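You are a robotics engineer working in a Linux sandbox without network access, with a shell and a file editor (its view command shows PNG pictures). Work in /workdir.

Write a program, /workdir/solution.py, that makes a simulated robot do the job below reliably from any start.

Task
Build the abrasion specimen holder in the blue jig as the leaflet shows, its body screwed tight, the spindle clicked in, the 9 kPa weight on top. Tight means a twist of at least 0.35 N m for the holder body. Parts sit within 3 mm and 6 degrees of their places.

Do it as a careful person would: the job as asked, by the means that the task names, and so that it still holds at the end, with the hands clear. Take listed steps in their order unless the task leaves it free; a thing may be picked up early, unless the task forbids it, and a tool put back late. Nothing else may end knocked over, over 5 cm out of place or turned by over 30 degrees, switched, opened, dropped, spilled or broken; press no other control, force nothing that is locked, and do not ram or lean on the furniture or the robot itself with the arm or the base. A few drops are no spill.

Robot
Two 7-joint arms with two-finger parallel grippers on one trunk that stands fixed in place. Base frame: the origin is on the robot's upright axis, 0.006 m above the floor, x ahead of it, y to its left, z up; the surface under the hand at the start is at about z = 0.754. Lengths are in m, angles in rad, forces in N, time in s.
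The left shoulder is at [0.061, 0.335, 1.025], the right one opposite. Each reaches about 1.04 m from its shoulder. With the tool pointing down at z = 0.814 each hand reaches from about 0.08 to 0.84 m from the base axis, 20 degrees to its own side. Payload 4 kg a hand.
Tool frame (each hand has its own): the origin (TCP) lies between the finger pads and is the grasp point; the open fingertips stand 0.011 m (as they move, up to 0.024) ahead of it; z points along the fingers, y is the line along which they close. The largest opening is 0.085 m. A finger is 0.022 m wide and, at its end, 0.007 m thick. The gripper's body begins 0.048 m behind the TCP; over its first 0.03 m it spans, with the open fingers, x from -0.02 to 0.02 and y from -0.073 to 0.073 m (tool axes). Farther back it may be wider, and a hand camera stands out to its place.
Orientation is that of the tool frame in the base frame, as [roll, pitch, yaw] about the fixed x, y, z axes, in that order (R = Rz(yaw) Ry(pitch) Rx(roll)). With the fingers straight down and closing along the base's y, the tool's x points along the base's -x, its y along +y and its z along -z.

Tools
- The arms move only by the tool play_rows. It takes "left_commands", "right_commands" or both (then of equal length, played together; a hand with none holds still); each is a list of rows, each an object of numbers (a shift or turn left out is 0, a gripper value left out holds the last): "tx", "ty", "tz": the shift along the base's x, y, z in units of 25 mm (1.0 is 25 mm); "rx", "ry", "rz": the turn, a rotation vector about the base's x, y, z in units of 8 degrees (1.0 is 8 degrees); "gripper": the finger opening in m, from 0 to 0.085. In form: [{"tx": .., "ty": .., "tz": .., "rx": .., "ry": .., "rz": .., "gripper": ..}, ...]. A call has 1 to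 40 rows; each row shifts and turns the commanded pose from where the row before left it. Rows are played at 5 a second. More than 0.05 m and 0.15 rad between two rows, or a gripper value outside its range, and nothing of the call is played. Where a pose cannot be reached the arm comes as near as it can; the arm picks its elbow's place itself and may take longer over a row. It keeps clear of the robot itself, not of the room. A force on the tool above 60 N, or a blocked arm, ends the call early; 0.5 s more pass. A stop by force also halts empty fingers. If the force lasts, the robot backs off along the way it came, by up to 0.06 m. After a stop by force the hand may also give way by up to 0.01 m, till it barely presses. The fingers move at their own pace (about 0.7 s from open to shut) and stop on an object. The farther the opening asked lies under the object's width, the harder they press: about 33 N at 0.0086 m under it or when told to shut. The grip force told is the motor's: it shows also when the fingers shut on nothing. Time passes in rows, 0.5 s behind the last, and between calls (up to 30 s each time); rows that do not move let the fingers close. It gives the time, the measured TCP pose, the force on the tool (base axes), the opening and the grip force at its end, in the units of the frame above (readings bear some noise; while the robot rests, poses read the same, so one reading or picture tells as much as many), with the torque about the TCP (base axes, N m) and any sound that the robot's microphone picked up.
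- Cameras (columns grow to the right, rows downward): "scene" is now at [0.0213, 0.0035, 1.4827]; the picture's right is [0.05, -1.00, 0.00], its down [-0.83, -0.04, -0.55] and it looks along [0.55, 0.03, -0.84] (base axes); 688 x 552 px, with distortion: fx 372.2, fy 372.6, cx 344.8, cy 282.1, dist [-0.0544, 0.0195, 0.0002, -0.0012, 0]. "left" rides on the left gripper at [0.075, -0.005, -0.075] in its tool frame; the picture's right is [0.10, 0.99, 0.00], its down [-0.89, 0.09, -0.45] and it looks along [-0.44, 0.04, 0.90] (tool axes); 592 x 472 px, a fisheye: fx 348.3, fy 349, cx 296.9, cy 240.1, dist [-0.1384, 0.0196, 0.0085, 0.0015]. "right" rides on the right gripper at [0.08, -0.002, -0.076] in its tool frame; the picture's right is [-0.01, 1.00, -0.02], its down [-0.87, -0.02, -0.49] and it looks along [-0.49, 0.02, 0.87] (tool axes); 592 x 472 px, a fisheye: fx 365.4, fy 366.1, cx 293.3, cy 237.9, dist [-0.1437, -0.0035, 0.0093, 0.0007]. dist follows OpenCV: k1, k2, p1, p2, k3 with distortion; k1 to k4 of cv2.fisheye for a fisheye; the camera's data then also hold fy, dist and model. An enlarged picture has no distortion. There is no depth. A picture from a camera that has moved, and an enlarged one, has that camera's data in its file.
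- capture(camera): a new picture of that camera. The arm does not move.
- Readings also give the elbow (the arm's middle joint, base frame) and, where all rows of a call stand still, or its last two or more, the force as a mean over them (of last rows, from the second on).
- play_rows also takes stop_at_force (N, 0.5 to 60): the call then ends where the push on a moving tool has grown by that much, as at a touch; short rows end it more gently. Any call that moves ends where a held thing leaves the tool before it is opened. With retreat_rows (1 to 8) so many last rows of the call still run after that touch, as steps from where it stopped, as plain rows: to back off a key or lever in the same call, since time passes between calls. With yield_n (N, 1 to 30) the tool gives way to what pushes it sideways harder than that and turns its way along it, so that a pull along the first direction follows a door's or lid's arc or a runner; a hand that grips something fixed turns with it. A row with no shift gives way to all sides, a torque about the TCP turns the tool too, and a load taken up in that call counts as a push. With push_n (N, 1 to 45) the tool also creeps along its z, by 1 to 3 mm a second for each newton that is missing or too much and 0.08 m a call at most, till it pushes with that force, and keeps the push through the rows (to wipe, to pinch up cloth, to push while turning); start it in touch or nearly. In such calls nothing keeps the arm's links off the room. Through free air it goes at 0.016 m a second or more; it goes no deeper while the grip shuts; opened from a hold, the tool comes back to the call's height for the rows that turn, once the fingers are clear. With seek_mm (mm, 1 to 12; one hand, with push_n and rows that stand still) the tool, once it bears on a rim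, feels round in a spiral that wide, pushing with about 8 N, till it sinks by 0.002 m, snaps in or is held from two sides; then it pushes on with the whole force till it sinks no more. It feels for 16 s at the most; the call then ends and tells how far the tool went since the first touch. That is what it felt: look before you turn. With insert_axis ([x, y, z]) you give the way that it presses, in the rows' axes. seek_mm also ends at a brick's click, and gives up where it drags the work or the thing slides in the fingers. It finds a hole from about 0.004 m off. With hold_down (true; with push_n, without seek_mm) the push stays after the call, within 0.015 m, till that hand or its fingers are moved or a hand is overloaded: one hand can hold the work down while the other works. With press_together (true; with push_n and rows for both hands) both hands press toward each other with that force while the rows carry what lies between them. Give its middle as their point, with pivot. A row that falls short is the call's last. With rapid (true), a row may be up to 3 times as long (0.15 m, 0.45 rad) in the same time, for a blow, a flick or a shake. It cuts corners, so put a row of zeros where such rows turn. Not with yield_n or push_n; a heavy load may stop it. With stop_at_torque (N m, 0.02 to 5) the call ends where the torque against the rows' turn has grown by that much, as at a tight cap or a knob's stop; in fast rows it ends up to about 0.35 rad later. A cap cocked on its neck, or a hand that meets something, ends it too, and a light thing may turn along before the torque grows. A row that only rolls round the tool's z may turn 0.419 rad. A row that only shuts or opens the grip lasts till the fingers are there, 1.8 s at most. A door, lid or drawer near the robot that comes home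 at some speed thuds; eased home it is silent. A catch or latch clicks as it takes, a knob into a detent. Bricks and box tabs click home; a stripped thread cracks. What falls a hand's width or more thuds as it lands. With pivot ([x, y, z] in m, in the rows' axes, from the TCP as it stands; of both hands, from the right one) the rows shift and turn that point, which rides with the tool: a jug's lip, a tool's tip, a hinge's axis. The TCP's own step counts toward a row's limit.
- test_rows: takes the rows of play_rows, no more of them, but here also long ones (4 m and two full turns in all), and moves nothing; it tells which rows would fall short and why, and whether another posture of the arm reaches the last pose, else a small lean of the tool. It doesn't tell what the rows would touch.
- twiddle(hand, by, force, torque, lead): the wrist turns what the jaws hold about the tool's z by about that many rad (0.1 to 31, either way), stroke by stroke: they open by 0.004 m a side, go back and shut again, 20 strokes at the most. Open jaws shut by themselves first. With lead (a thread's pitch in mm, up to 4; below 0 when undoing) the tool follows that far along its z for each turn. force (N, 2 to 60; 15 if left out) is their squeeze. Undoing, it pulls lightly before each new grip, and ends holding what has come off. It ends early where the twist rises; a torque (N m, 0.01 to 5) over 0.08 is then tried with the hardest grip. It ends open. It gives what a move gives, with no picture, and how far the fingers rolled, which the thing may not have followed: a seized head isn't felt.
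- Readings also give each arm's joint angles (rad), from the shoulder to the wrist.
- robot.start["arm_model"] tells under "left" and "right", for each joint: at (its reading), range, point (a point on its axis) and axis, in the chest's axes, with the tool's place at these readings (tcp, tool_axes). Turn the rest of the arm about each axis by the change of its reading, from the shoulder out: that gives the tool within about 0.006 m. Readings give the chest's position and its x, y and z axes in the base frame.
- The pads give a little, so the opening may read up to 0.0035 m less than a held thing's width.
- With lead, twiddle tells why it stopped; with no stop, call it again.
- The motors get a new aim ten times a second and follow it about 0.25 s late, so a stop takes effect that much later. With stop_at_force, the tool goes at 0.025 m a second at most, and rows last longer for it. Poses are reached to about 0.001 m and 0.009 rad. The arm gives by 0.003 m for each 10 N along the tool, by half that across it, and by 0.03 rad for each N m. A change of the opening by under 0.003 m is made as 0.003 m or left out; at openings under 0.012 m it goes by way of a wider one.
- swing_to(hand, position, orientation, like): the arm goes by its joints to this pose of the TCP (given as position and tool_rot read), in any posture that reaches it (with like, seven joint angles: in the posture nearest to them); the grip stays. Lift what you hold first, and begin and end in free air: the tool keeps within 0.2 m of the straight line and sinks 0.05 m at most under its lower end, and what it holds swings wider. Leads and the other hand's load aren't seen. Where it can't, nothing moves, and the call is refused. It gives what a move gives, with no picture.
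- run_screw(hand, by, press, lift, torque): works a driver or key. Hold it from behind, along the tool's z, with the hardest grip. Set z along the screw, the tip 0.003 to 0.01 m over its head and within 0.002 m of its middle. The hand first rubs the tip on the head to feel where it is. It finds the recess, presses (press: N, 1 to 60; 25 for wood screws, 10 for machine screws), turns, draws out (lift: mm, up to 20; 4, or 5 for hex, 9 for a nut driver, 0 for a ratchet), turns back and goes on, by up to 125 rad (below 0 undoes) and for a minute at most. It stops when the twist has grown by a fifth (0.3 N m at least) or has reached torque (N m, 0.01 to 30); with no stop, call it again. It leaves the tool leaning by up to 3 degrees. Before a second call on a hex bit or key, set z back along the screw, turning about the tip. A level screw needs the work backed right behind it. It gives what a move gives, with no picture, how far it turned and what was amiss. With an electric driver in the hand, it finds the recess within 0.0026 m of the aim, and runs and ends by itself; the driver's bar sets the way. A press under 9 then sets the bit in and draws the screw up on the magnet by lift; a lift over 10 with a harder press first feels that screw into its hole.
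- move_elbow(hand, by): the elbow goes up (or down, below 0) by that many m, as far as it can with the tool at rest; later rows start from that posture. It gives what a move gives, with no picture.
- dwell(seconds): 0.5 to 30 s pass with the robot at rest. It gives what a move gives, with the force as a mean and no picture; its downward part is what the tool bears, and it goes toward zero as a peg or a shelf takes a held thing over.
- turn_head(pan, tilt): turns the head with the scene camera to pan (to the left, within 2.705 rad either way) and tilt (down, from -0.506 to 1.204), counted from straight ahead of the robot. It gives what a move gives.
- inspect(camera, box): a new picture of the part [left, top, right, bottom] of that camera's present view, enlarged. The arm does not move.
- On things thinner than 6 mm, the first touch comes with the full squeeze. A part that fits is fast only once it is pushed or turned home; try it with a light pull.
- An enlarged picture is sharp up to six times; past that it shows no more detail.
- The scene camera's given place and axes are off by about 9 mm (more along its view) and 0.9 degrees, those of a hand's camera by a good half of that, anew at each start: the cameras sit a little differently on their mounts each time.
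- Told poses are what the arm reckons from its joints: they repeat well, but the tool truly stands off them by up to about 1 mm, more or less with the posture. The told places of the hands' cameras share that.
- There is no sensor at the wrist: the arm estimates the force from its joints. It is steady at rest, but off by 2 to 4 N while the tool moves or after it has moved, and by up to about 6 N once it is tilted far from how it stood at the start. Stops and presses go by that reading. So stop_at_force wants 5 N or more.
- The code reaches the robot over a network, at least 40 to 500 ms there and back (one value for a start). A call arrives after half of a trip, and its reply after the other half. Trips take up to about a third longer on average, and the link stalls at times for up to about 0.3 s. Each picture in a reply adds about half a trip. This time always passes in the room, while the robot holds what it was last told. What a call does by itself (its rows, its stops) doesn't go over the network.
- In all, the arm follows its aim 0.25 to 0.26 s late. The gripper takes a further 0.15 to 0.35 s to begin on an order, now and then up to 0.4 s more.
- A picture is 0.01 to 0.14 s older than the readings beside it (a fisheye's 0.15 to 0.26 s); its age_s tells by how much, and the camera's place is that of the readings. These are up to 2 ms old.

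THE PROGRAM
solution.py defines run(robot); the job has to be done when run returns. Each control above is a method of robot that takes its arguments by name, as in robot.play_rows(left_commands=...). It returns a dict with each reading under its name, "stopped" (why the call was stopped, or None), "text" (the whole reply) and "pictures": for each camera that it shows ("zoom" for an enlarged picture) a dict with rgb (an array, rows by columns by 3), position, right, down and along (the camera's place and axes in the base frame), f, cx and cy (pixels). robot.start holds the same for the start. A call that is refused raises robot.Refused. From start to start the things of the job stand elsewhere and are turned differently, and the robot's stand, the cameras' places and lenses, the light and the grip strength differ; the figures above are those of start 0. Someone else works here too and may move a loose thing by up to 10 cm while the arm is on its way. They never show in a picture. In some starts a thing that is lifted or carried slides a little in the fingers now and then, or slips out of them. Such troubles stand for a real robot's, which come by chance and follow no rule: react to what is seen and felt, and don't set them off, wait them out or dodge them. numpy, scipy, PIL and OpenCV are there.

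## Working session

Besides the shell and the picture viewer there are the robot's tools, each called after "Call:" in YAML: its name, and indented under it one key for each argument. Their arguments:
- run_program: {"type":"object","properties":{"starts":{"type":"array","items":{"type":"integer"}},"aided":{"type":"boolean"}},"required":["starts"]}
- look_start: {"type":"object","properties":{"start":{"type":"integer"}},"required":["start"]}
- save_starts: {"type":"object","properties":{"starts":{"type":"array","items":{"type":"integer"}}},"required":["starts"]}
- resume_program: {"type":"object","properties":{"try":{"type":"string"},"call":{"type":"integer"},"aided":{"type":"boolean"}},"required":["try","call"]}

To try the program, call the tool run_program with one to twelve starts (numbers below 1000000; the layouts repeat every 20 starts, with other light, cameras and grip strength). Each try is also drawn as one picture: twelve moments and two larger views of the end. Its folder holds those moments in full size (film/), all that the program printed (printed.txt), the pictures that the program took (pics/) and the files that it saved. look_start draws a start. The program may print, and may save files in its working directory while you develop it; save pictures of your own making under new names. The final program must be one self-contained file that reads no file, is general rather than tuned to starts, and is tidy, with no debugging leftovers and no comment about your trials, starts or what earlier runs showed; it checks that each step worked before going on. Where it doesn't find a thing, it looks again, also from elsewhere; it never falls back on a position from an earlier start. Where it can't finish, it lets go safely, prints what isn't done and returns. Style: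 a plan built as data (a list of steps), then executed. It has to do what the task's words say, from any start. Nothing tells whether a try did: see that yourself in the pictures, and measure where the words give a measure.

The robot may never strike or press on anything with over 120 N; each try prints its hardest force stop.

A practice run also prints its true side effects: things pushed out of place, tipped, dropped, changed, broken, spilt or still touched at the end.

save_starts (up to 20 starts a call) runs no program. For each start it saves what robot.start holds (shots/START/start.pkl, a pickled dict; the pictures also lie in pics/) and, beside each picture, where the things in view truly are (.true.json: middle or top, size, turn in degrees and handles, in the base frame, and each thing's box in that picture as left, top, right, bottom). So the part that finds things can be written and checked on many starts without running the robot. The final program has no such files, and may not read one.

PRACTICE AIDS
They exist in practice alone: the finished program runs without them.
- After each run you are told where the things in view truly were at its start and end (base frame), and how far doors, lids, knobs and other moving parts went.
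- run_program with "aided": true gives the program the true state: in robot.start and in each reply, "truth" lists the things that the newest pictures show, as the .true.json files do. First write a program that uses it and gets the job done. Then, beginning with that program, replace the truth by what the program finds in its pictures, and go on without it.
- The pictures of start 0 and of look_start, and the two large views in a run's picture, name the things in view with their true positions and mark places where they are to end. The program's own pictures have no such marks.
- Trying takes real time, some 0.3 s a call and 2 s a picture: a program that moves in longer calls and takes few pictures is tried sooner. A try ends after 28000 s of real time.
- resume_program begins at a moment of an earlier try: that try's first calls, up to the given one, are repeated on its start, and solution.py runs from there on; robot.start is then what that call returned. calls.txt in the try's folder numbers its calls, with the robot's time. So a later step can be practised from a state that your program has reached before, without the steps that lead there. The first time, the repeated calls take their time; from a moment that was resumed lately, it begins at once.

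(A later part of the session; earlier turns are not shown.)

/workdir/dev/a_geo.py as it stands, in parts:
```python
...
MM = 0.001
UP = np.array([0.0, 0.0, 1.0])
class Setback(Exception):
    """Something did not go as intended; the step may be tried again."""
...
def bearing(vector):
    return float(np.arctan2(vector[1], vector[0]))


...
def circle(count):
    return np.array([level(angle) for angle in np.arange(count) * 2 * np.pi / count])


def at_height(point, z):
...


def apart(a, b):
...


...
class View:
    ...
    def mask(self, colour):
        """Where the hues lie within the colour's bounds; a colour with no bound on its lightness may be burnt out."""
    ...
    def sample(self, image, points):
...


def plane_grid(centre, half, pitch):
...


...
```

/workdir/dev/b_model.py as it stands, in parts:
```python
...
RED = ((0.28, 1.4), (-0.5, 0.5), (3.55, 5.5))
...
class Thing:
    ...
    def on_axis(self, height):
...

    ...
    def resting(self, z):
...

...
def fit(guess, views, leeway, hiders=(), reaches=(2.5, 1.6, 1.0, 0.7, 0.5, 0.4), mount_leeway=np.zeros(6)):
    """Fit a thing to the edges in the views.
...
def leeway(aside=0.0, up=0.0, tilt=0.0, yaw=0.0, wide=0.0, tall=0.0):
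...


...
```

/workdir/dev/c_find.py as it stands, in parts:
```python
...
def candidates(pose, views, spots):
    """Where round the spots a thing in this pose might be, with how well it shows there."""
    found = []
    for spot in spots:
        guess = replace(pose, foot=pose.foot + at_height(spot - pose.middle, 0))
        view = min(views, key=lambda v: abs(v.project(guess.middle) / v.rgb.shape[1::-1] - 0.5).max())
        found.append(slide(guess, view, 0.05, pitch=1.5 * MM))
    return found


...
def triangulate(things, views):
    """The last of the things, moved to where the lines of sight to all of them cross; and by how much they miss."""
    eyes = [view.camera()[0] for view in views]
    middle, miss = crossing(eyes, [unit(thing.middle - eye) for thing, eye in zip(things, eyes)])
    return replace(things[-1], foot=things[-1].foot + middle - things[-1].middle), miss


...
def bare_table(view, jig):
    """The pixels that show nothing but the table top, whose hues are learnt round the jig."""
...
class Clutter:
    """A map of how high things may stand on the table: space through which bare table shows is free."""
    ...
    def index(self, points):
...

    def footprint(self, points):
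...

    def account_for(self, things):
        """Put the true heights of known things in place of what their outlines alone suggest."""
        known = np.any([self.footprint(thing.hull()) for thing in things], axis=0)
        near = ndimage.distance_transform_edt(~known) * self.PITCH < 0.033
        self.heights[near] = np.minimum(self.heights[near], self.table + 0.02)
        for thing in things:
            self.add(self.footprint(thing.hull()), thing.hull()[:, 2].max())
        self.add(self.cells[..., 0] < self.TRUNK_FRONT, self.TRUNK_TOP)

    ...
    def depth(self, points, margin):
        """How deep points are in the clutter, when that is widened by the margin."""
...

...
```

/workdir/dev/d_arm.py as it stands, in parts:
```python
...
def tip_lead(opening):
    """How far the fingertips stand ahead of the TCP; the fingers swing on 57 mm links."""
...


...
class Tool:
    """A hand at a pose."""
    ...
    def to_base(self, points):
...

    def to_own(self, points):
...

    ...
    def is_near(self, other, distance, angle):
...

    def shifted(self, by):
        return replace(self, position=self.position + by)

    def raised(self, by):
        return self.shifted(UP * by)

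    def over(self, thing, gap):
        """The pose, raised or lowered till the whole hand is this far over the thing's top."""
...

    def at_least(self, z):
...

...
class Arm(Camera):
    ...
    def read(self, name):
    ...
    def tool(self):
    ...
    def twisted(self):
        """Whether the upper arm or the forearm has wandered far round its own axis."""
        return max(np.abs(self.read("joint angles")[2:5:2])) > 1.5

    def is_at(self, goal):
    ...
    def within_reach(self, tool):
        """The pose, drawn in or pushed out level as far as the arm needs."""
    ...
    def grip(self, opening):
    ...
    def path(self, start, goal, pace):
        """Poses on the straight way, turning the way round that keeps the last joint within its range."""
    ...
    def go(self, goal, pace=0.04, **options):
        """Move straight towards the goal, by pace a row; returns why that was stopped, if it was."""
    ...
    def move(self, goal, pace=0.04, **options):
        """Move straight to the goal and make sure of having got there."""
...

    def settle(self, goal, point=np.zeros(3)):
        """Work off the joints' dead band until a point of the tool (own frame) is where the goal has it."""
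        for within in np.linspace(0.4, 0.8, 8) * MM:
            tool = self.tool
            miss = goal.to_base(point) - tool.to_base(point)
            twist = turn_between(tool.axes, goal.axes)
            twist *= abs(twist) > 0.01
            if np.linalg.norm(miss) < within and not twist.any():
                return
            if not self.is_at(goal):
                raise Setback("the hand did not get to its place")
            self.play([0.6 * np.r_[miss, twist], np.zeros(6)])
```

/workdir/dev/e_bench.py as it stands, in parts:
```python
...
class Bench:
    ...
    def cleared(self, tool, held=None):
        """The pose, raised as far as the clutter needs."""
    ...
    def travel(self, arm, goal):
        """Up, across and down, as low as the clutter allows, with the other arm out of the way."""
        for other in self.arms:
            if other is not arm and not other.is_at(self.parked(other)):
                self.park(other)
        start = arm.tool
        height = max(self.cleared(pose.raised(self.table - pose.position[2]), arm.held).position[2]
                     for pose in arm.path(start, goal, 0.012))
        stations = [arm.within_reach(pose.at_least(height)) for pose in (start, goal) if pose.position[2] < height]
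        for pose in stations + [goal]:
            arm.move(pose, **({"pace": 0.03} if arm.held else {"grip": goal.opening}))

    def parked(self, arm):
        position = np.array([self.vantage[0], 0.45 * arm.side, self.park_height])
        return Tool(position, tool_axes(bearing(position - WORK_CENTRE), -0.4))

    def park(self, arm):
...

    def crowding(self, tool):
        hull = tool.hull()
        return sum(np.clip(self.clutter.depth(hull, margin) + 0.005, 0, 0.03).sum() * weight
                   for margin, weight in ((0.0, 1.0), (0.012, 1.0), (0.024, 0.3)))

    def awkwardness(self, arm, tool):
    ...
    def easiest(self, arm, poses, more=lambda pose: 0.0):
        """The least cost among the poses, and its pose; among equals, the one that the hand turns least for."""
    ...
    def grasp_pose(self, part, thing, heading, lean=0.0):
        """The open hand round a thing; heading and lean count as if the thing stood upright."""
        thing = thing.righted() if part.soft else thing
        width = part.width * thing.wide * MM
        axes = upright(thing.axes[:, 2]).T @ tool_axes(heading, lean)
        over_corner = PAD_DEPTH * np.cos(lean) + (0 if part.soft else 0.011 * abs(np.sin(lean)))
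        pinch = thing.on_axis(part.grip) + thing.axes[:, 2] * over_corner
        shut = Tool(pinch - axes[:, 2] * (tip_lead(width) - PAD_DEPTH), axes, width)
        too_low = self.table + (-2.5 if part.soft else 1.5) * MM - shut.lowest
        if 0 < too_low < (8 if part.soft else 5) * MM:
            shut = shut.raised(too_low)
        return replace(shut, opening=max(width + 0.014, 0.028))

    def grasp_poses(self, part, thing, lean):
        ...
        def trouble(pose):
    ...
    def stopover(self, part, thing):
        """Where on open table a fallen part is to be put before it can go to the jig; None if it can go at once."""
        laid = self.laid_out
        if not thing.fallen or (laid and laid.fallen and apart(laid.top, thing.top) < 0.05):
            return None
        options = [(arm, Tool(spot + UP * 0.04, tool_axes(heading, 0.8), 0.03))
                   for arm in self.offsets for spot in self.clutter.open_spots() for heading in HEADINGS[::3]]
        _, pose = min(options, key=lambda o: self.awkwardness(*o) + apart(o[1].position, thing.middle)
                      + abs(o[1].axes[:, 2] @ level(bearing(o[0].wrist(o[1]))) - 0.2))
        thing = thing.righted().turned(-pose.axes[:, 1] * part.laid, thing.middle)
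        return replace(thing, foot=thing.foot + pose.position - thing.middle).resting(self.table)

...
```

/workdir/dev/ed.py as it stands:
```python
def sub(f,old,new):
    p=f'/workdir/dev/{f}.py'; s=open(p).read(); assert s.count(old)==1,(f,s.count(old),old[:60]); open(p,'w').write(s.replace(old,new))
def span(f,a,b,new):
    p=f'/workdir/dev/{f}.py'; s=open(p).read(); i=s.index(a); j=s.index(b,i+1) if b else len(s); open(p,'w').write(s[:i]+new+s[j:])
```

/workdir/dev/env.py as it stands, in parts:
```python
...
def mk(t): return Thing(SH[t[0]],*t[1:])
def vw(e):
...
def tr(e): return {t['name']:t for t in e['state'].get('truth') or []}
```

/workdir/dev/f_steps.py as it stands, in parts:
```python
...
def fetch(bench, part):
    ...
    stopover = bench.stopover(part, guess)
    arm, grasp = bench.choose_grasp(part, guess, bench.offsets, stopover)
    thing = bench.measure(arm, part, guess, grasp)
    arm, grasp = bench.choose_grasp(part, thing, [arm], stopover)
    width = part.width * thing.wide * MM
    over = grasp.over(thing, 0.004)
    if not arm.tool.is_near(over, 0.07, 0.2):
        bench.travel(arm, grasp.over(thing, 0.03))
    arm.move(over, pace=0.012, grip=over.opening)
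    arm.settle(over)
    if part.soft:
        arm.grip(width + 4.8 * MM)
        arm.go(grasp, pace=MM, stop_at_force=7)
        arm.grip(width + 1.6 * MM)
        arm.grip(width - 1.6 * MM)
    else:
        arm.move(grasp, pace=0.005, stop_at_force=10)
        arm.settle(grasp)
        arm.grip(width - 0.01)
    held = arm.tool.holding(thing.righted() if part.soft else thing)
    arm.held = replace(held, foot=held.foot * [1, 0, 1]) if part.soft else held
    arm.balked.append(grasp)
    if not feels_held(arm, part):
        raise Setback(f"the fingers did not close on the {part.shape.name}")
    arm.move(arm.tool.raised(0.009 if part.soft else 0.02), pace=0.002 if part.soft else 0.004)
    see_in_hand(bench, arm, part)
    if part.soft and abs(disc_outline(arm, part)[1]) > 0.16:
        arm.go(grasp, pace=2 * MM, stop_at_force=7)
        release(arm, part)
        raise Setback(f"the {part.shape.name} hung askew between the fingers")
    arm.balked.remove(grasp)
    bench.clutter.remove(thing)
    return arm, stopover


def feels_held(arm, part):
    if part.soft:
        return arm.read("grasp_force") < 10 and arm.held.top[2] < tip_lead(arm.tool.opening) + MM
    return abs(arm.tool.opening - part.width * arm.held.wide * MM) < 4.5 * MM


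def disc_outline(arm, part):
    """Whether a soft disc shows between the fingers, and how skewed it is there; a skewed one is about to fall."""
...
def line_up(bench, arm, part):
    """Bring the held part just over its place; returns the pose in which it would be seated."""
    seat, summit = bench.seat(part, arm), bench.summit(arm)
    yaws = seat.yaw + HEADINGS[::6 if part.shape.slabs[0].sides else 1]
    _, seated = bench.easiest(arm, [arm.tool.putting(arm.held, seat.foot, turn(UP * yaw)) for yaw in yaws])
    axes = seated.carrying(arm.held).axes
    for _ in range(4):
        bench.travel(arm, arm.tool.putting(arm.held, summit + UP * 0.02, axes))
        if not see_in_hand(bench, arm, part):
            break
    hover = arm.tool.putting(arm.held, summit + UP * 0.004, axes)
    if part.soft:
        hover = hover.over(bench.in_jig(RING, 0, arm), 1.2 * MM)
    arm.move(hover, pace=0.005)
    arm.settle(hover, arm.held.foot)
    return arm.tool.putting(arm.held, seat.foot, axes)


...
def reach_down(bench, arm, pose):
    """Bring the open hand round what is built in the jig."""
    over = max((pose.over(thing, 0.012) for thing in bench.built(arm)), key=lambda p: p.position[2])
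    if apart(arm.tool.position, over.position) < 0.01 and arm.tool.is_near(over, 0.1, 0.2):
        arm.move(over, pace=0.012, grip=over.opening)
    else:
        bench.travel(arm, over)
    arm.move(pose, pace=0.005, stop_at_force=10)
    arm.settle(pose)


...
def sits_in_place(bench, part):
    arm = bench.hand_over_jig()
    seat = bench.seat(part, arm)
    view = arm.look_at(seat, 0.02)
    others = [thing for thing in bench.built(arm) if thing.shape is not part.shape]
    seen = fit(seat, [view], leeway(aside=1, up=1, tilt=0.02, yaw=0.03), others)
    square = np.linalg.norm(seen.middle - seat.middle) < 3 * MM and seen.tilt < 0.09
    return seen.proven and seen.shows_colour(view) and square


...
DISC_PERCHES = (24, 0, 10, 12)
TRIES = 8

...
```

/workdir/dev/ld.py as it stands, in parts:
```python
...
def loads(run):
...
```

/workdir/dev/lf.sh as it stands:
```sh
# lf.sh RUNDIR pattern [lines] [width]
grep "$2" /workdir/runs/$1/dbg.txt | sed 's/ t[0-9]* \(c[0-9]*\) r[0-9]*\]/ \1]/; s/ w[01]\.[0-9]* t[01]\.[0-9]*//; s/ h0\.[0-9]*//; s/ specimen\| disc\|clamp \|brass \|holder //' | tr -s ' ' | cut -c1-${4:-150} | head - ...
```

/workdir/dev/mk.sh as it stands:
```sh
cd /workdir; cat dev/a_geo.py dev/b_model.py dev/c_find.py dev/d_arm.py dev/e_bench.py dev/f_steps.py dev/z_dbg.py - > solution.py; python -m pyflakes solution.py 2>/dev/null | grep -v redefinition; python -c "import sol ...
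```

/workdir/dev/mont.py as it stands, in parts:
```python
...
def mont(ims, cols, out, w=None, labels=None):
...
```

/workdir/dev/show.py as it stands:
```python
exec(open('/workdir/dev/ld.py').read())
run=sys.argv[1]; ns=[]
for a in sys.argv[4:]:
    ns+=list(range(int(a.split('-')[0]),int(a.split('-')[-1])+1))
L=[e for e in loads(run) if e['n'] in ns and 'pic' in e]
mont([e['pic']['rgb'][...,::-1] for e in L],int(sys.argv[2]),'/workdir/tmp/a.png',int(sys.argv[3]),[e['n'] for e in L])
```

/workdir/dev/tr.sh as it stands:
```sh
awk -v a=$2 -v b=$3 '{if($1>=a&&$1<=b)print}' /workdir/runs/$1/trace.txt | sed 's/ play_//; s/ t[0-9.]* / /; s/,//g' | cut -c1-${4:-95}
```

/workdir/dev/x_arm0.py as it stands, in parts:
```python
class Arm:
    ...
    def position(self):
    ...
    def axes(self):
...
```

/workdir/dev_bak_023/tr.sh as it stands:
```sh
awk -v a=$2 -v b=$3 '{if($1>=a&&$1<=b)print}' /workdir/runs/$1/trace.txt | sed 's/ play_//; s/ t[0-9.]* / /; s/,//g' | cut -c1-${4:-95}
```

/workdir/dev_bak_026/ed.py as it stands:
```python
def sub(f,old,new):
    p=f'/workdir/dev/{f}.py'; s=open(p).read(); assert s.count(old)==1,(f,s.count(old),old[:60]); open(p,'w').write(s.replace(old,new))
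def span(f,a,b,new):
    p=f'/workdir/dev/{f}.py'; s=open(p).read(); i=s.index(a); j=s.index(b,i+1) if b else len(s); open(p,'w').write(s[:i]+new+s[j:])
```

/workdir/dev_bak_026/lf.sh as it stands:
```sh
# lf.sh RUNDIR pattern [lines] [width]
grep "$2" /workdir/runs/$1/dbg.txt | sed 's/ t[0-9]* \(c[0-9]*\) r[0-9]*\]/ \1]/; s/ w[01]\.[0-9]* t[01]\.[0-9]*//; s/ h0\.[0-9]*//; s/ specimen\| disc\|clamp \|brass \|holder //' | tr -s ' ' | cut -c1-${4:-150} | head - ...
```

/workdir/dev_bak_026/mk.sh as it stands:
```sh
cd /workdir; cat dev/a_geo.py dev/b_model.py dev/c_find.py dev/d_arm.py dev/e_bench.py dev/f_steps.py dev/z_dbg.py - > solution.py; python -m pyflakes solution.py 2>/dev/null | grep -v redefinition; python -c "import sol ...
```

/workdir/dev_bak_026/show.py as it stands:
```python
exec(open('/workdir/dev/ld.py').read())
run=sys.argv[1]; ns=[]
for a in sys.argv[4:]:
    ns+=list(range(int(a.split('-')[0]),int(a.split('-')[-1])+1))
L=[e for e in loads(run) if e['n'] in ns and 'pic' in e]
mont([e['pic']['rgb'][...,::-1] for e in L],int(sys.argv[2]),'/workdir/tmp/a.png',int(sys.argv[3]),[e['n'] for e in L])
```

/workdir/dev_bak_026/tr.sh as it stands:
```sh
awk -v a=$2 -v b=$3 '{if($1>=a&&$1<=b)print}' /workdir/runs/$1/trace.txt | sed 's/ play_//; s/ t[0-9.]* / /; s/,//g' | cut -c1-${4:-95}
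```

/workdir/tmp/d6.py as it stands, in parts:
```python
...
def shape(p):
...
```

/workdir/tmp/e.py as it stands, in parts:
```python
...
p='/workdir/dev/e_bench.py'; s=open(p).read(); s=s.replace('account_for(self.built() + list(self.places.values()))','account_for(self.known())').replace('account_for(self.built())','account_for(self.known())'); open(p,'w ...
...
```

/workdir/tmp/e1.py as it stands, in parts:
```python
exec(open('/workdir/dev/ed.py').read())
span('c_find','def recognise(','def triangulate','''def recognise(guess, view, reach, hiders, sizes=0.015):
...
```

View /workdir/tmp/a.png

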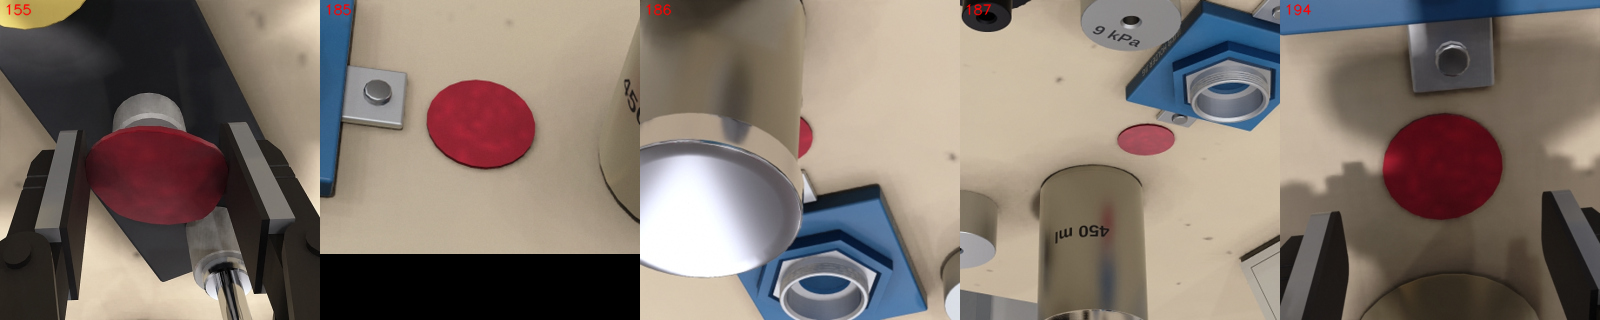

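```bash
cd /workdir && sh dev/tr.sh 031_start59 193 195 85; for d in runs/02[2-9]_start* runs/03*_start*; do grep "outline\|== \|measure" $d/dbg.txt | awk '/== lay the cloth/{f=1;next} /== /{f=0} f&&/measure/{printf "|"} f&&/outline/{printf "%s ", ($6=="True"?$7:"X")}'; done; echo; cat > tmp/p1.py <<'E'
import glob,re,numpy as np
rows=[]
for f in sorted(glob.glob('/workdir/runs/03*_start*/trace.txt')+glob.glob('/workdir/runs/019_start*/trace.txt')):
    cur={}
    for l in open(f):
        w=l.split(); h=w[3]; a=[eval(x) for x in re.findall(r'\[.*?\]',l)]; p,q=a[0],a[-1]
        if abs(abs(p[1])-450)<6 and abs(p[0]-360)<6:
            if h in cur and cur[h][1]: rows.append((cur[h][0],np.abs(cur[h][1]).max(0),cur[h][2]))
            cur[h]=[q,[],w[2]]
        elif h in cur: cur[h][1].append(q)
for lo,hi in zip((0,.5,.75,1,1.15,1.3),(.5,.75,1,1.15,1.3,9)):
    s=[r for r in rows if lo<=abs(r[0][2])<hi]
    if s: print(lo,len(s),'swung',sum(r[2]=='swing' for r in s),'q2<0',sum(r[0][1]<0 for r in s),'q1>2.7',sum(r[1][0]>2.7 for r in s),'q3>2',sum(r[1][2]>2 for r in s),'q7>3',sum(r[1][6]>3 for r in s))
for neg in (0,1):
    s=[r for r in rows if (r[0][1]<0)==neg]; print('q2<0',neg,len(s),'swung',sum(r[2]=='swing' for r in s),'q1>2.7',sum(r[1][0]>2.7 for r in s),'q3>2',sum(r[1][2]>2 for r in s))
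print([r[0][:3] for r in rows if r[2]=='swing'][:10]); print([r[0][:3] for r in rows if r[1][0]>2.7])
E
python tmp/p1.py; cat > tmp/cl.py <<'E'
exec(open('/workdir/dev/env.py').read())
ims=[]
for run,n in [a.split(':') for a in sys.argv[1:]]:
    L=loads(run); n=int(n); S=[e for e in L if e.get('tag')=='state' and e['n']<=n][-1]['bench']; jig=mk(S['jig'])
    V=[vw([e for e in L if e.get('kind')==c and e['n']<=n][-1]) for c in ('scene','left','right')]
    for v in V: v.gains=1.0
    C=Clutter(V,jig,jig.on_axis(-10)[2]); h=np.clip((C.heights-C.table)/0.2*255,0,255).astype(np.uint8)
    ims.append(cv2.resize(cv2.applyColorMap(h[40:200,20:220][::-1,::-1].copy(),cv2.COLORMAP_JET),None,fx=3,fy=3,interpolation=0))
    for v in V: im=v.rgb[...,::-1].copy(); m=bare_table(v,jig); im[m]=im[m]*[.6,1,.6]; ims.append(im)
mont(ims,4,'/workdir/tmp/a.png',450,['']*len(ims))
E
python tmp/cl.py 031_start59:187
```

```text
193 r 4 [561.6 -167.4 781.0] [3.141 0.003 1.395] F [-1.9 -1.1 0.5] g 0.0544 q [-0.11 
195 r 5 [565.0 -167.0 766.8] [3.128 0.026 1.391] F [-3.7 -0.5 20.4] g 0.0544 q [-0.08
|-0.06 -0.06 X X |-0.06 -0.06 X X |-0.02 -0.03 X X |-0.01 -0.01 X X |-0.00 -0.00 X X |-0.01 -0.01 X X |-0.00 -0.00 X X |-0.01 -0.01 X X |-0.00 -0.00 X X |0.01 0.01 0.02 |0.06 0.06 X X |0.05 0.04 0.04 |-0.01 -0.01 -0.06 |-0.02 -0.02 -0.04 |-0.09 -0.09 X X |0.05 0.05 0.00 |0.01 0.02 0.01 |0.01 0.01 0.01 |0.08 0.08 0.08 |0.07 0.07 0.06 |X X |X X |X X |X X |X X |X X |X X |X X |-0.06 -0.06 -0.06 |-0.04 -0.04 -0.04 |-0.05 -0.06 -0.08 |0.01 0.01 0.01 |-0.02 -0.02 -0.06 |-0.03 -0.03 -0.06 |-0.13 -0.13 X X |||||||X |
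0 197 swung 6 q2<0 0 q1>2.7 0 q3>2 0 q7>3 0
0.5 49 swung 0 q2<0 0 q1>2.7 0 q3>2 2 q7>3 0
0.75 8 swung 1 q2<0 0 q1>2.7 0 q3>2 0 q7>3 0
1 7 swung 0 q2<0 0 q1>2.7 0 q3>2 1 q7>3 0
1.15 3 swung 0 q2<0 2 q1>2.7 2 q3>2 0 q7>3 0
1.3 4 swung 0 q2<0 3 q1>2.7 3 q3>2 1 q7>3 1
q2<0 0 263 swung 7 q1>2.7 0 q3>2 3
q2<0 1 5 swung 0 q1>2.7 5 q3>2 1
[[-1.01, 0.12, -0.31], [-1.03, 0.1, -0.32], [-1.03, 0.13, -0.34], [-1.0, 0.13, -0.3], [-0.05, 0.08, 0.77], [-0.84, 0.09, -0.12], [-0.92, 0.12, -0.2]]
[[1.32, -0.56, 1.3], [1.4, -0.69, 1.17], [1.34, -0.58, 1.3], [1.29, -0.6, 1.41], [1.38, -0.8, 1.24]]
```

View /workdir/tmp/a.png

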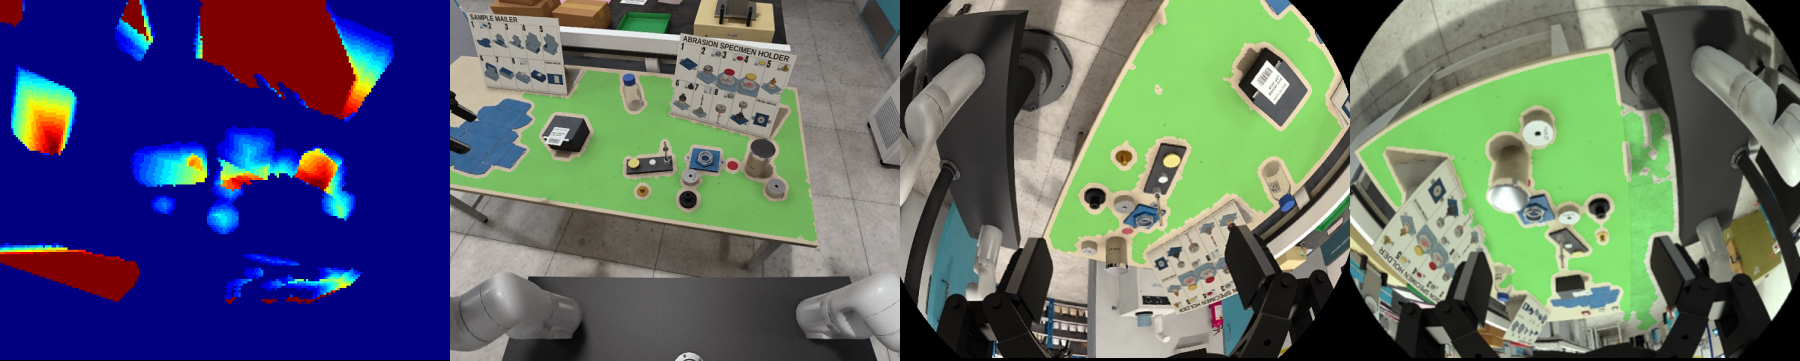

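```bash
cd /workdir && cat > tmp/sk.py <<'E'
exec(open('/workdir/dev/env.py').read())
import os,re
rows=[]
for d in sorted(glob.glob('/workdir/runs/01[79]_start*')+glob.glob('/workdir/runs/02[123]_start*')+glob.glob('/workdir/runs/03*_start*')):
    run=os.path.basename(d); L=loads(run); last=None; done=True
    for e in L:
        if 'pic' not in e: continue
        T=tr(e).get('cloth specimen')
        if not T or e['cam']=='scene' or e['kind']!='zoom': continue
        v=vw(e); t=v.tool; c=t.to_own(np.array(T['centre']))
        if t.opening>0.047 and apart(t.position,T['centre'])<0.01: last=T; done=False; continue
        if done or last is None or t.opening>0.043 or np.hypot(*c[:2])>0.008 or c[2]>0.026: continue
        done=True; r=max(last['size'][:2])/2
        p=plane_grid(np.array([0,0,tip_lead(t.opening)-7*MM]),0.035,0.5*MM).reshape(-1,3); p=p[v.sample(v.mask(RED),t.to_base(p))&(abs(p[:,1])<r)]
        if len(p)<100: continue
        rows.append((round((np.degrees(bearing(t.axes[:,1]))-last['yaw'])%180),round(400*np.cov(p.T)[0,1]/r**2),T['tilt'],round((2*r-t.opening)*1000,1),run[1:3]+'_'+run[-2:]))
print(' '.join('%d:%d/%d(%s)'%r[:4] for r in sorted(rows)))
E
timeout 550 python tmp/sk.py
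```

```text
37:-9/3(0.6) 45:0/180(3.8) 45:3/17(2.0) 48:-5/3(1.3) 49:-1/1(1.6) 50:1/32(3.2) 51:3/2(1.7) 52:-3/2(6.6) 53:0/0(0.9) 56:-12/16(4.3) 56:0/1(1.3) 57:-29/20(2.0) 57:-14/3(5.5) 57:-3/10(4.3) 58:-4/6(2.0) 59:9/12(1.7) 60:0/12(8.1) 61:-22/8(7.2) 61:-21/22(7.7) 61:-13/28(8.1) 62:-9/6(2.0) 62:-2/5(4.3) 64:-13/14(2.1) 65:9/14(2.0) 69:-6/20(1.5) 69:-5/2(3.3) 69:-5/23(1.6) 69:-4/15(1.6) 69:1/15(1.5) 71:-6/4(3.9) 72:5/10(1.6) 75:1/3(1.8) 76:-3/2(1.9) 80:8/6(1.8) 81:2/7(2.8) 82:-6/4(1.0) 82:11/10(1.7) 83:-6/4(1.6) 83:7/6(1.6) 87:-2/4(1.7) 87:5/5(1.7) 87:6/2(4.9) 87:25/22(2.9) 88:3/4(2.7) 89:1/0(2.0) 90:-3/2(1.8) 90:1/1(1.6) 90:1/1(1.7) 91:-1/2(2.0) 91:0/1(0.9) 95:-6/8(0.9) 95:-4/1(4.0) 95:2/6(7.9) 95:7/5(0.9) 95:18/17(4.9) 96:8/11(7.6) 97:7/9(3.6) 98:-6/4(2.0) 98:-6/5(1.6) 98:-2/8(0.9) 99:-7/8(4.9) 99:-3/5(1.8) 99:4/10(8.8) 99:12/9(2.3) 100:-8/6(1.6) 100:3/8(1.8) 100:3/10(2.0) 100:5/9(6.9) 103:0/12(1.5) 103:1/9(1.7) 154:-3/1(3.6) 169:-13/9(2.7)
```

```bash
cd /workdir && python - <<'E'
exec(open('dev/ed.py').read())
sub('d_arm','''        """Whether the upper arm or the forearm has wandered far round its own axis."""
        return max(np.abs(self.read("joint angles")[2:5:2])) > 1.5
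''','''        """Whether the upper arm leans back, or it or the forearm has wandered far round its own axis."""
        joints = self.read("joint angles")
        return joints[1] < -0.2 or max(abs(joints[2]), abs(joints[4])) > 1.3
''')
sub('d_arm','''    def settle(self''','''    def approach(self, goal, **options):
        """Move to the goal slowly, giving up at a touch."""
        self.move(goal, pace=0.005, stop_at_force=10, **options)

    def settle(self''')
span('e_bench','''        stations = [arm.within_reach''','''    def parked(''','''        stations = [arm.within_reach(pose.at_least(height)) for pose in (start, goal) if pose.position[2] < height]
        in_clutter = not goal.is_near(self.cleared(goal), 8 * MM, 0.1)
        for pose in stations + [arm.within_reach(self.cleared(goal)) if in_clutter else goal]:
            arm.move(pose, **({"pace": 0.03} if arm.held else {"grip": goal.opening}))
        if in_clutter:
            arm.approach(goal)

''')
sub('e_bench','''    def crowding(self, tool):
        hull = tool.hull()
        return sum(np.clip(self.clutter.depth(hull, margin) + 0.005, 0, 0.03).sum() * weight
                   for margin, weight in ((0.0, 1.0), (0.012, 1.0), (0.024, 0.3)))
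''','''    def balks_near(self, tool):
        return sum(apart(tool.position, pose.position) < 0.05 for arm in self.arms for pose in arm.balked)

    def crowding(self, tool):
        """How deep the hand is in the clutter; this weighs more where it has had trouble."""
        hull, wariness = tool.hull(), 1 + 2 * self.balks_near(tool)
        return sum(np.clip(self.clutter.depth(hull, margin) + 0.005, 0, 0.03).sum() * weight
                   for margin, weight in ((0.0, 2 * wariness), (0.012, 1.0), (0.024, 0.3)))
''')
sub('c_find','''        known = np.any([self.footprint(thing.hull()) for thing in things], axis=0)
''','''        known = np.any([self.footprint(thing.hull()) for thing in things
                        if thing.hull()[:, 2].max() > self.table + 0.01], axis=0)
''')
sub('f_steps','''    arm.move(over, pace=0.012, grip=over.opening)
    arm.settle(over)''','''    arm.approach(over, grip=over.opening)
    arm.settle(over)''')
sub('f_steps','arm.move(grasp, pace=0.005, stop_at_force=10)','arm.approach(grasp)')
sub('f_steps','arm.move(hover, pace=0.005)','arm.approach(hover)')
sub('f_steps','''        arm.move(over, pace=0.012, grip=over.opening)
    else:''','''        arm.approach(over, grip=over.opening)
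    else:''')
sub('f_steps','arm.move(pose, pace=0.005, stop_at_force=10)','arm.approach(pose)')
sub('f_steps','''    if part.soft and abs(disc_outline(arm, part)[1]) > 0.16:''','''    if part.soft and abs(disc_outline(arm, part)[1]) > 0.055 + 0.03 * bench.balks_near(grasp):''')
sub('f_steps','TRIES = 8','TRIES = 10')
E
(python dev/res.py 1 031_start59; echo "TRIES=4") | sh dev/mk.sh
```

```text
(no output)
```

Call:
resume_program:
  try: "031_start59"
  call: 160
  aided: true

```text
start 59: the program ran to its end; ended at 487 s after 150 calls; force stops 0; side effects: none; picture: runs/032_start59/film.png
truly, at the start (base frame, m): clamp ring middle [0.743, 0.183, 0.737], turned -80.0 degrees; cloth specimen middle [0.561, 0.132, 0.755], turned -84.0 degrees; foam disc middle [0.554, 0.2, 0.756], turned -84.0 degrees; brass insert middle [0.451, 0.161, 0.742], turned 20.0 degrees; thin loading weight middle [0.503, -0.008, 0.739], turned -14.0 degrees; holder body middle [0.415, 0.001, 0.749], turned -116.0 degrees; holder spindle middle [0.567, 0.079, 0.801], turned -84.0 degrees; disc stand middle [0.56, 0.145, 0.744], turned -84.0 degrees; label middle [0.643, 0.489, 0.806], turned -99.0 degrees; steel wash pot middle [0.545, -0.248, 0.79], turned -152.0 degrees; label feeder middle [0.687, 0.482, 0.767], turned -99.0 degrees; thick loading weight middle [0.454, -0.303, 0.744], turned -113.0 degrees; lab bottle middle [0.899, 0.243, 0.802], turned 16.0 degrees
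truly, at the end (base frame, m): clamp ring middle [0.585, -0.065, 0.748], turned -99.0 degrees; cloth specimen middle [0.563, -0.168, 0.729], turned 165.0 degrees; foam disc middle [0.554, 0.2, 0.756], turned -84.0 degrees; brass insert middle [0.451, 0.161, 0.742], turned 20.0 degrees; thin loading weight middle [0.503, -0.008, 0.739], turned -14.0 degrees; holder body middle [0.415, 0.001, 0.749], turned -116.0 degrees; holder spindle middle [0.567, 0.079, 0.801], turned -84.0 degrees; steel wash pot middle [0.546, -0.249, 0.79], turned -152.0 degrees; disc stand middle [0.56, 0.145, 0.744], turned -84.0 degrees; leaflet middle [0.862, -0.157, 0.866], turned -110.0 degrees; thick loading weight middle [0.454, -0.303, 0.744], turned -113.0 degrees; label middle [0.643, 0.489, 0.806], turned -99.0 degrees
While trying to lay the cloth specimen in the ring: stopped in row 6 (right hand): the force on the tool changed by as much as was asked; the commanded pose now lies on the row's line, as far along as the tool got.
While trying to lay the cloth specimen in the ring: stopped in row 7 (left hand): the force on the tool changed by as much as was asked; the commanded pose now lies on the row's line, as far along as the tool got.
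While trying to lay the cloth specimen in the ring: the fingers did not close on the cloth specimen.
While trying to lay the cloth specimen in the ring: the cloth specimen is not seen between the fingers.
FAILED lay the cloth specimen in the ring
```

```bash
cd /workdir && sh dev/lf.sh 032_start59 "outline\|measure cl\|call\|SETB\|grasp\|check" 30 150
```

```text
[29 c3] grasp right roll 1.07 lean 0.00 at 1 awk 1.12 
[37 c3] measure cloth m0.85 at [ 563. -168.2 727.7] tilt 0.0 err [-0. -0.2 -0.4] ttilt 180
[37 c3] grasp right roll 1.08 lean -0.00 at 2 awk 1.12 
[38 c3] call {'stop_at_force': 10} ['stopped in row 6 (right hand): force']
[38 c3] SETBACK stopped in row 6 (right hand): the force on the tool changed by as much as was asked; the commanded pose now lies on the row's line, a
[49 c4] check False cloth m0.64 at [585.5 -65.2 742.1] tilt 0.0 err [ 22.5 102.8 13.9] ttilt 180 off [ 0.03 -0.64 0.16]
[56 c5] grasp left roll 2.18 lean -0.00 at 2 awk 1.79 
[64 c5] measure cloth m0.85 at [ 562.6 -168.5 727.9] tilt 0.0 err [-0.4 -0.5 -0.3] ttilt 180
[64 c6] grasp left roll 2.18 lean 0.00 at 2 awk 1.92 
[65 c6] call {'stop_at_force': 10} ['stopped in row 7 (left hand): force']
[65 c6] SETBACK stopped in row 7 (left hand): the force on the tool changed by as much as was asked; the commanded pose now lies on the row's line, as
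[76 c6] check False cloth m0.64 at [585.3 -65. 742. ] tilt 0.0 err [ 22.3 103. 13.9] ttilt 180 off [-0.23 -0.39 0.14]
[83 c7] grasp right roll 0.93 lean -0.30 at 5 awk 1.53 
[90 c8] measure cloth m0.91 at [ 562.9 -168.4 727.8] tilt 0.0 err [-0.1 -0.4 -0.4] ttilt 180
[90 c8] grasp right roll 0.77 lean -0.30 at 5 awk 1.49 
[99 c8] SETBACK the fingers did not close on the cloth ['lay_in', 'fetch']
[103 c8] call {} ['right hand out of reach, approached as far as the arm can: row 9 (row 9: joint 6 at its end (1 is at the shoulder); short by 0.007 
[110 c9] check False cloth m0.64 at [585.4 -65. 742.1] tilt 0.0 err [ 22.4 103. 13.9] ttilt 180 off [-0.13 -0.37 0.16]
[117 c10] grasp left roll 2.06 lean -0.30 at 5 awk 1.56 
[125 c10] measure cloth m0.91 at [ 562.3 -168.5 727.8] tilt 0.0 err [-0.7 -0.5 -0.4] ttilt 180
[125 c11] grasp left roll 2.06 lean -0.30 at 5 awk 1.83 
[138 c11] outline False 0.00
[138 c11] SETBACK the cloth is not seen between the fingers ['lay_in', 'fetch', 'see_in_hand']
[139 c11] outline False 0.00
[150 c12] check False cloth m0.61 at [585.4 -65.3 742.1] tilt 0.0 err [ 22.4 102.7 13.9] ttilt 180 off [-0.12 -0.71 0.15]
```

```bash
cd /workdir && python - <<'E'
exec(open('dev/ed.py').read())
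sub('e_bench','''        shut = Tool(pinch - axes''','''        if part.soft and thing.foot[2] < self.table + 0.016:
            pinch += 8 * MM * np.sign(round(axes[2, 0], 2)) * axes[:, 0]   # only a tip's low corner gets at a flat disc
        shut = Tool(pinch - axes''')
E
(python dev/res.py 1 031_start59; echo "TRIES=5") | sh dev/mk.sh
```

```text
(no output)
```

Call:
resume_program:
  try: "031_start59"
  call: 160
  aided: true

```text
start 59: the program ran to its end; ended at 567 s after 193 calls; force stops 0; side effects: none; picture: runs/033_start59/film.png
truly, at the start (base frame, m): clamp ring middle [0.743, 0.183, 0.737], turned -80.0 degrees; cloth specimen middle [0.561, 0.132, 0.755], turned -84.0 degrees; foam disc middle [0.554, 0.2, 0.756], turned -84.0 degrees; brass insert middle [0.451, 0.161, 0.742], turned 20.0 degrees; thin loading weight middle [0.503, -0.008, 0.739], turned -14.0 degrees; holder body middle [0.415, 0.001, 0.749], turned -116.0 degrees; holder spindle middle [0.567, 0.079, 0.801], turned -84.0 degrees; disc stand middle [0.56, 0.145, 0.744], turned -84.0 degrees; label middle [0.643, 0.489, 0.806], turned -99.0 degrees; steel wash pot middle [0.545, -0.248, 0.79], turned -152.0 degrees; label feeder middle [0.687, 0.482, 0.767], turned -99.0 degrees; thick loading weight middle [0.454, -0.303, 0.744], turned -113.0 degrees; lab bottle middle [0.899, 0.243, 0.802], turned 16.0 degrees
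truly, at the end (base frame, m): clamp ring middle [0.585, -0.065, 0.748], turned -99.0 degrees; cloth specimen middle [0.563, -0.171, 0.729], turned 163.0 degrees; foam disc middle [0.554, 0.2, 0.756], turned -84.0 degrees; brass insert middle [0.451, 0.161, 0.742], turned 20.0 degrees; thin loading weight middle [0.503, -0.008, 0.739], turned -14.0 degrees; holder body middle [0.415, 0.001, 0.749], turned -116.0 degrees; holder spindle middle [0.567, 0.079, 0.801], turned -84.0 degrees; steel wash pot middle [0.546, -0.249, 0.79], turned -152.0 degrees; disc stand middle [0.56, 0.145, 0.744], turned -84.0 degrees; leaflet middle [0.862, -0.157, 0.866], turned -110.0 degrees; thick loading weight middle [0.454, -0.303, 0.744], turned -113.0 degrees; label middle [0.643, 0.489, 0.806], turned -99.0 degrees; lab bottle middle [0.899, 0.243, 0.802], turned 16.0 degrees
While trying to lay the cloth specimen in the ring: stopped in row 6 (right hand): the force on the tool changed by as much as was asked; the commanded pose now lies on the row's line, as far along as the tool got.
While trying to lay the cloth specimen in the ring: stopped in row 5 (left hand): the force on the tool changed by as much as was asked; the commanded pose now lies on the row's line, as far along as the tool got.
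While trying to lay the cloth specimen in the ring: the cloth specimen is not seen between the fingers.
While trying to lay the cloth specimen in the ring: the cloth specimen is not seen between the fingers.
While trying to lay the cloth specimen in the ring: the cloth specimen is not seen between the fingers.
FAILED lay the cloth specimen in the ring
```

```bash
cd /workdir && sh dev/lf.sh 033_start59 "outline\|call\|SETB\|grasp\|check" 40 130 | tail -n +11
```

```text
[83 c8] grasp right roll 0.78 lean -0.30 at 5 awk 1.43 
[91 c9] grasp right roll 1.10 lean -0.30 at 5 awk 1.55 
[103 c9] outline False 0.00
[103 c9] SETBACK the cloth is not seen between the fingers ['lay_in', 'fetch', 'see_in_hand']
[105 c9] outline False 0.00
[115 c9] check False cloth m0.71 at [585.6 -65.5 741.9] tilt 0.1 err [ 22.6 103.5 13.7] ttilt 180 off [ 0.07 -0.93 0.01]
[122 c11] grasp left roll 1.71 lean -0.30 at 5 awk 1.69 
[130 c11] grasp left roll 1.71 lean -0.30 at 5 awk 1.95 
[143 c12] outline False 0.00
[143 c12] SETBACK the cloth is not seen between the fingers ['lay_in', 'fetch', 'see_in_hand']
[144 c12] outline False 0.00
[155 c12] check False cloth m0.74 at [585.3 -65.7 741.9] tilt 0.0 err [ 23.3 103.3 13.7] ttilt 180 off [-0.21 -1.11 -0.02]
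[162 c14] grasp right roll 0.63 lean -0.30 at 5 awk 2.02 
[170 c15] grasp right roll 0.63 lean -0.30 at 5 awk 2.36 
[181 c15] outline False 0.00
[181 c15] SETBACK the cloth is not seen between the fingers ['lay_in', 'fetch', 'see_in_hand']
[183 c15] outline False 0.01
[186 c15] call {} ['right hand out of reach, approached as far as the arm can: row 8 (row 8: joint 6 at its end (1 is at the shoul
[193 c15] check False cloth m0.66 at [585.3 -65.6 741.9] tilt 0.0 err [ 22.3 105.4 13.8] ttilt 180 off [-0.2 -1.03 0.03]
```

```bash
cd /workdir && sh dev/tr.sh 033_start59 98 102 82; sh dev/tr.sh 033_start59 139 141 82;  sh dev/tr.sh 033_start59 177 179 82; python - <<'E'
exec(open('/workdir/dev/env.py').read())
L=loads('033_start59'); P={e['n']:e for e in L if 'pic' in e}
for n in (103,143,181): T=tr(P[n])['cloth specimen']; print(T['centre'],T['foot_top_z'],np.round(vw(P[n]).tool.to_own(np.array(T['centre'])+UP*0.009)*1000,1),tip_lead(vw(P[n]).tool.opening))
print(tr(P[103]).get('steel wash pot'))
E
python dev/show.py 033_start59 4 330 91 103 143 181
```

```text
98 r 2 [562.8 -170.5 755.8] [-3.14 0.302 1.569] F [-1.6 -0.4 -1.3] g 0.0451 q [0.0
99 r 8 [562.9 -170.7 751.9] [3.142 0.302 1.567] F [-2.5 -0.5 1.9] g 0.0451 q [0.08
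100 r 2 [563.4 -170.3 752.6] [3.142 0.302 1.567] F [-2.0 -0.4 3.5] g 0.0397 q [0.0
101 r 2 [563.4 -170.3 752.6] [3.142 0.302 1.567] F [-2.1 -0.5 3.4] g 0.0397 q [0.0
102 r 7 [563.0 -170.5 759.1] [3.142 0.302 1.567] F [-1.9 -1.0 -1.8] g 0.0393 q [0.
139 l 8 [561.6 -171.6 751.8] [3.141 0.302 1.046] F [-2.4 1.8 3.6] g 0.0451 q [0.56
140 l 2 [561.7 -171.7 752.2] [3.141 0.302 1.046] F [-0.4 0.5 2.8] g 0.0428 q [0.56
141 l 2 [561.7 -172.1 752.4] [3.141 0.302 1.046] F [-1.3 0.6 3.9] g 0.0397 q [0.56
177 r 8 [561.4 -171.7 752.1] [3.138 0.3 1.049] F [-2.1 -1.9 4.0] g 0.0456 q [0.08 
178 r 2 [561.1 -171.8 751.6] [-3.142 0.297 1.051] F [-1.5 -1.9 1.8] g 0.0487 q [0.
179 r 2 [560.4 -170.6 752.9] [3.138 0.302 1.053] F [-1.4 -0.1 3.9] g 0.0397 q [0.0
[0.563, -0.169, 0.729] [0.728, 0.73] [ 7.7  0.  19.7] 0.022593037536384274
[0.562, -0.169, 0.729] [0.728, 0.73] [ 8.7 -0.6 19.2] 0.02254038377853651
[0.563, -0.171, 0.729] [0.728, 0.73] [ 8.1  0.6 19.1] 0.02254038377853651
{'name': 'steel wash pot', 'centre': [0.546, -0.249, 0.79], 'size': [0.084, 0.083, 0.124], 'yaw': -152.0, 'tilt': 0, 'foot_top_z': [0.728, 0.852]}
```

View /workdir/tmp/a.png

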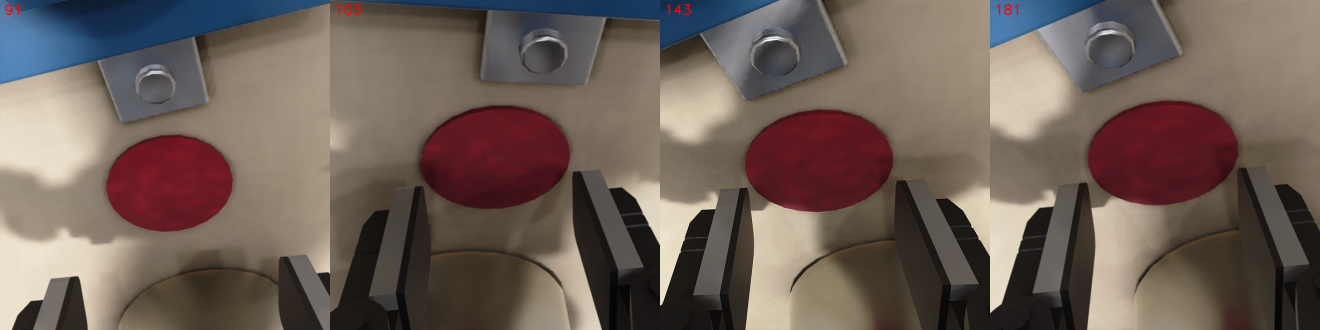

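```bash
cd /workdir && python - <<'E'
exec(open('dev/ed.py').read())
span('e_bench','        if part.soft and thing.foot[2] < self.table + 0.016:','        shut = Tool(pinch - axes','')
sub('f_steps','''    arm.settle(over)
    if part.soft:
''','''    arm.settle(over)
    if part.soft and thing.foot[2] < bench.table + 0.016 and (abs(over.axes[2, 0]) > 0.1 or bench.balks_near(over) > 2):
        drag_clear(bench, arm, part, thing)
        raise Setback(f"the {part.shape.name} had to be slid out into the open first")
    if part.soft:
''')
sub('f_steps','''def feels_held(''','''def drag_clear(bench, arm, part, disc):
    """Slide a fallen disc with the shut fingertips to where an upright hand can pinch it."""
    def cost(place):
        bare = bench.clutter.bare[bench.clutter.index(np.vstack([place.hull(), (place.hull() + disc.hull()) / 2]))]
        return bench.easiest(arm, bench.grasp_poses(part, place, 0.0))[0] - 2 * bare.mean()

    place = min((disc.shifted(shift).resting(bench.table) for shift in 0.055 * circle(16)), key=cost)
    arm.grip(0.0)
    arm.go(arm.tool.raised(-0.02), pace=MM, stop_at_force=7)
    arm.go(arm.tool.shifted(at_height(place.foot - disc.foot, -MM)), pace=3 * MM, stop_at_force=20)
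    arm.go(arm.tool.raised(0.05), pace=0.01)
    bench.places[part.shape] = place


def feels_held(''')
sub('b_model','''    def raised(self, by):
        return replace(self, foot=self.foot + UP * by)
''','''    def shifted(self, by):
        return replace(self, foot=self.foot + by)

    def raised(self, by):
        return self.shifted(UP * by)
''')
sub('c_find','replace(pose, foot=pose.foot + at_height(spot - pose.middle, 0))','pose.shifted(at_height(spot - pose.middle, 0))')
sub('c_find','replace(things[-1], foot=things[-1].foot + middle - things[-1].middle)','things[-1].shifted(middle - things[-1].middle)')
sub('e_bench','replace(thing, foot=thing.foot + pose.position - thing.middle)','thing.shifted(pose.position - thing.middle)')
sub('f_steps','''    seat = bench.seat(part, arm)
    seat = fit(replace(seat, foot=seat.foot + seen_ring.foot - ring.foot), [view], leeway(aside=0.5, up=0.5, tilt=0.01),
               [seen_ring], reaches=(1.6, 1.0, 0.7))
''','''    seat = bench.seat(part, arm).shifted(seen_ring.foot - ring.foot)
    seat = fit(seat, [view], leeway(aside=0.5, up=0.5, tilt=0.01), [seen_ring], reaches=(1.6, 1.0, 0.7))
''')
E
(python dev/res.py 1 031_start59; echo "TRIES=6") | sh dev/mk.sh
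```

```text
(no output)
```

Call:
resume_program:
  try: "031_start59"
  call: 160
  aided: true

```text
start 59: the program ran to its end; ended at 642 s after 225 calls; force stops 0; side effects: none; picture: runs/034_start59/film.png
truly, at the start (base frame, m): clamp ring middle [0.743, 0.183, 0.737], turned -80.0 degrees; cloth specimen middle [0.561, 0.132, 0.755], turned -84.0 degrees; foam disc middle [0.554, 0.2, 0.756], turned -84.0 degrees; brass insert middle [0.451, 0.161, 0.742], turned 20.0 degrees; thin loading weight middle [0.503, -0.008, 0.739], turned -14.0 degrees; holder body middle [0.415, 0.001, 0.749], turned -116.0 degrees; holder spindle middle [0.567, 0.079, 0.801], turned -84.0 degrees; disc stand middle [0.56, 0.145, 0.744], turned -84.0 degrees; label middle [0.643, 0.489, 0.806], turned -99.0 degrees; steel wash pot middle [0.545, -0.248, 0.79], turned -152.0 degrees; label feeder middle [0.687, 0.482, 0.767], turned -99.0 degrees; thick loading weight middle [0.454, -0.303, 0.744], turned -113.0 degrees; lab bottle middle [0.899, 0.243, 0.802], turned 16.0 degrees
truly, at the end (base frame, m): clamp ring middle [0.585, -0.065, 0.748], turned -99.0 degrees; cloth specimen middle [0.475, -0.112, 0.729], turned 170.0 degrees; foam disc middle [0.554, 0.2, 0.756], turned -84.0 degrees; brass insert middle [0.451, 0.161, 0.742], turned 20.0 degrees; thin loading weight middle [0.503, -0.008, 0.739], turned -14.0 degrees; holder body middle [0.415, 0.001, 0.749], turned -116.0 degrees; holder spindle middle [0.567, 0.079, 0.801], turned -84.0 degrees; steel wash pot middle [0.545, -0.249, 0.79], turned -152.0 degrees; disc stand middle [0.56, 0.145, 0.744], turned -84.0 degrees; leaflet middle [0.862, -0.157, 0.866], turned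 -110.0 degrees; thick loading weight middle [0.454, -0.303, 0.744], turned -113.0 degrees; label middle [0.643, 0.489, 0.806], turned -99.0 degrees; lab bottle middle [0.899, 0.243, 0.802], turned 16.0 degrees
While trying to lay the cloth specimen in the ring: stopped in row 6 (right hand): the force on the tool changed by as much as was asked; the commanded pose now lies on the row's line, as far along as the tool got.
While trying to lay the cloth specimen in the ring: stopped in row 6 (left hand): the force on the tool changed by as much as was asked; the commanded pose now lies on the row's line, as far along as the tool got.
While trying to lay the cloth specimen in the ring: the cloth specimen had to be slid out into the open first.
While trying to lay the cloth specimen in the ring: the cloth specimen is not seen between the fingers.
While trying to lay the cloth specimen in the ring: stopped in row 6 (right hand): the held thing left the tool; the commanded pose is now the measured one.
While trying to lay the cloth specimen in the ring: the cloth specimen had to be slid out into the open first.
FAILED lay the cloth specimen in the ring
```

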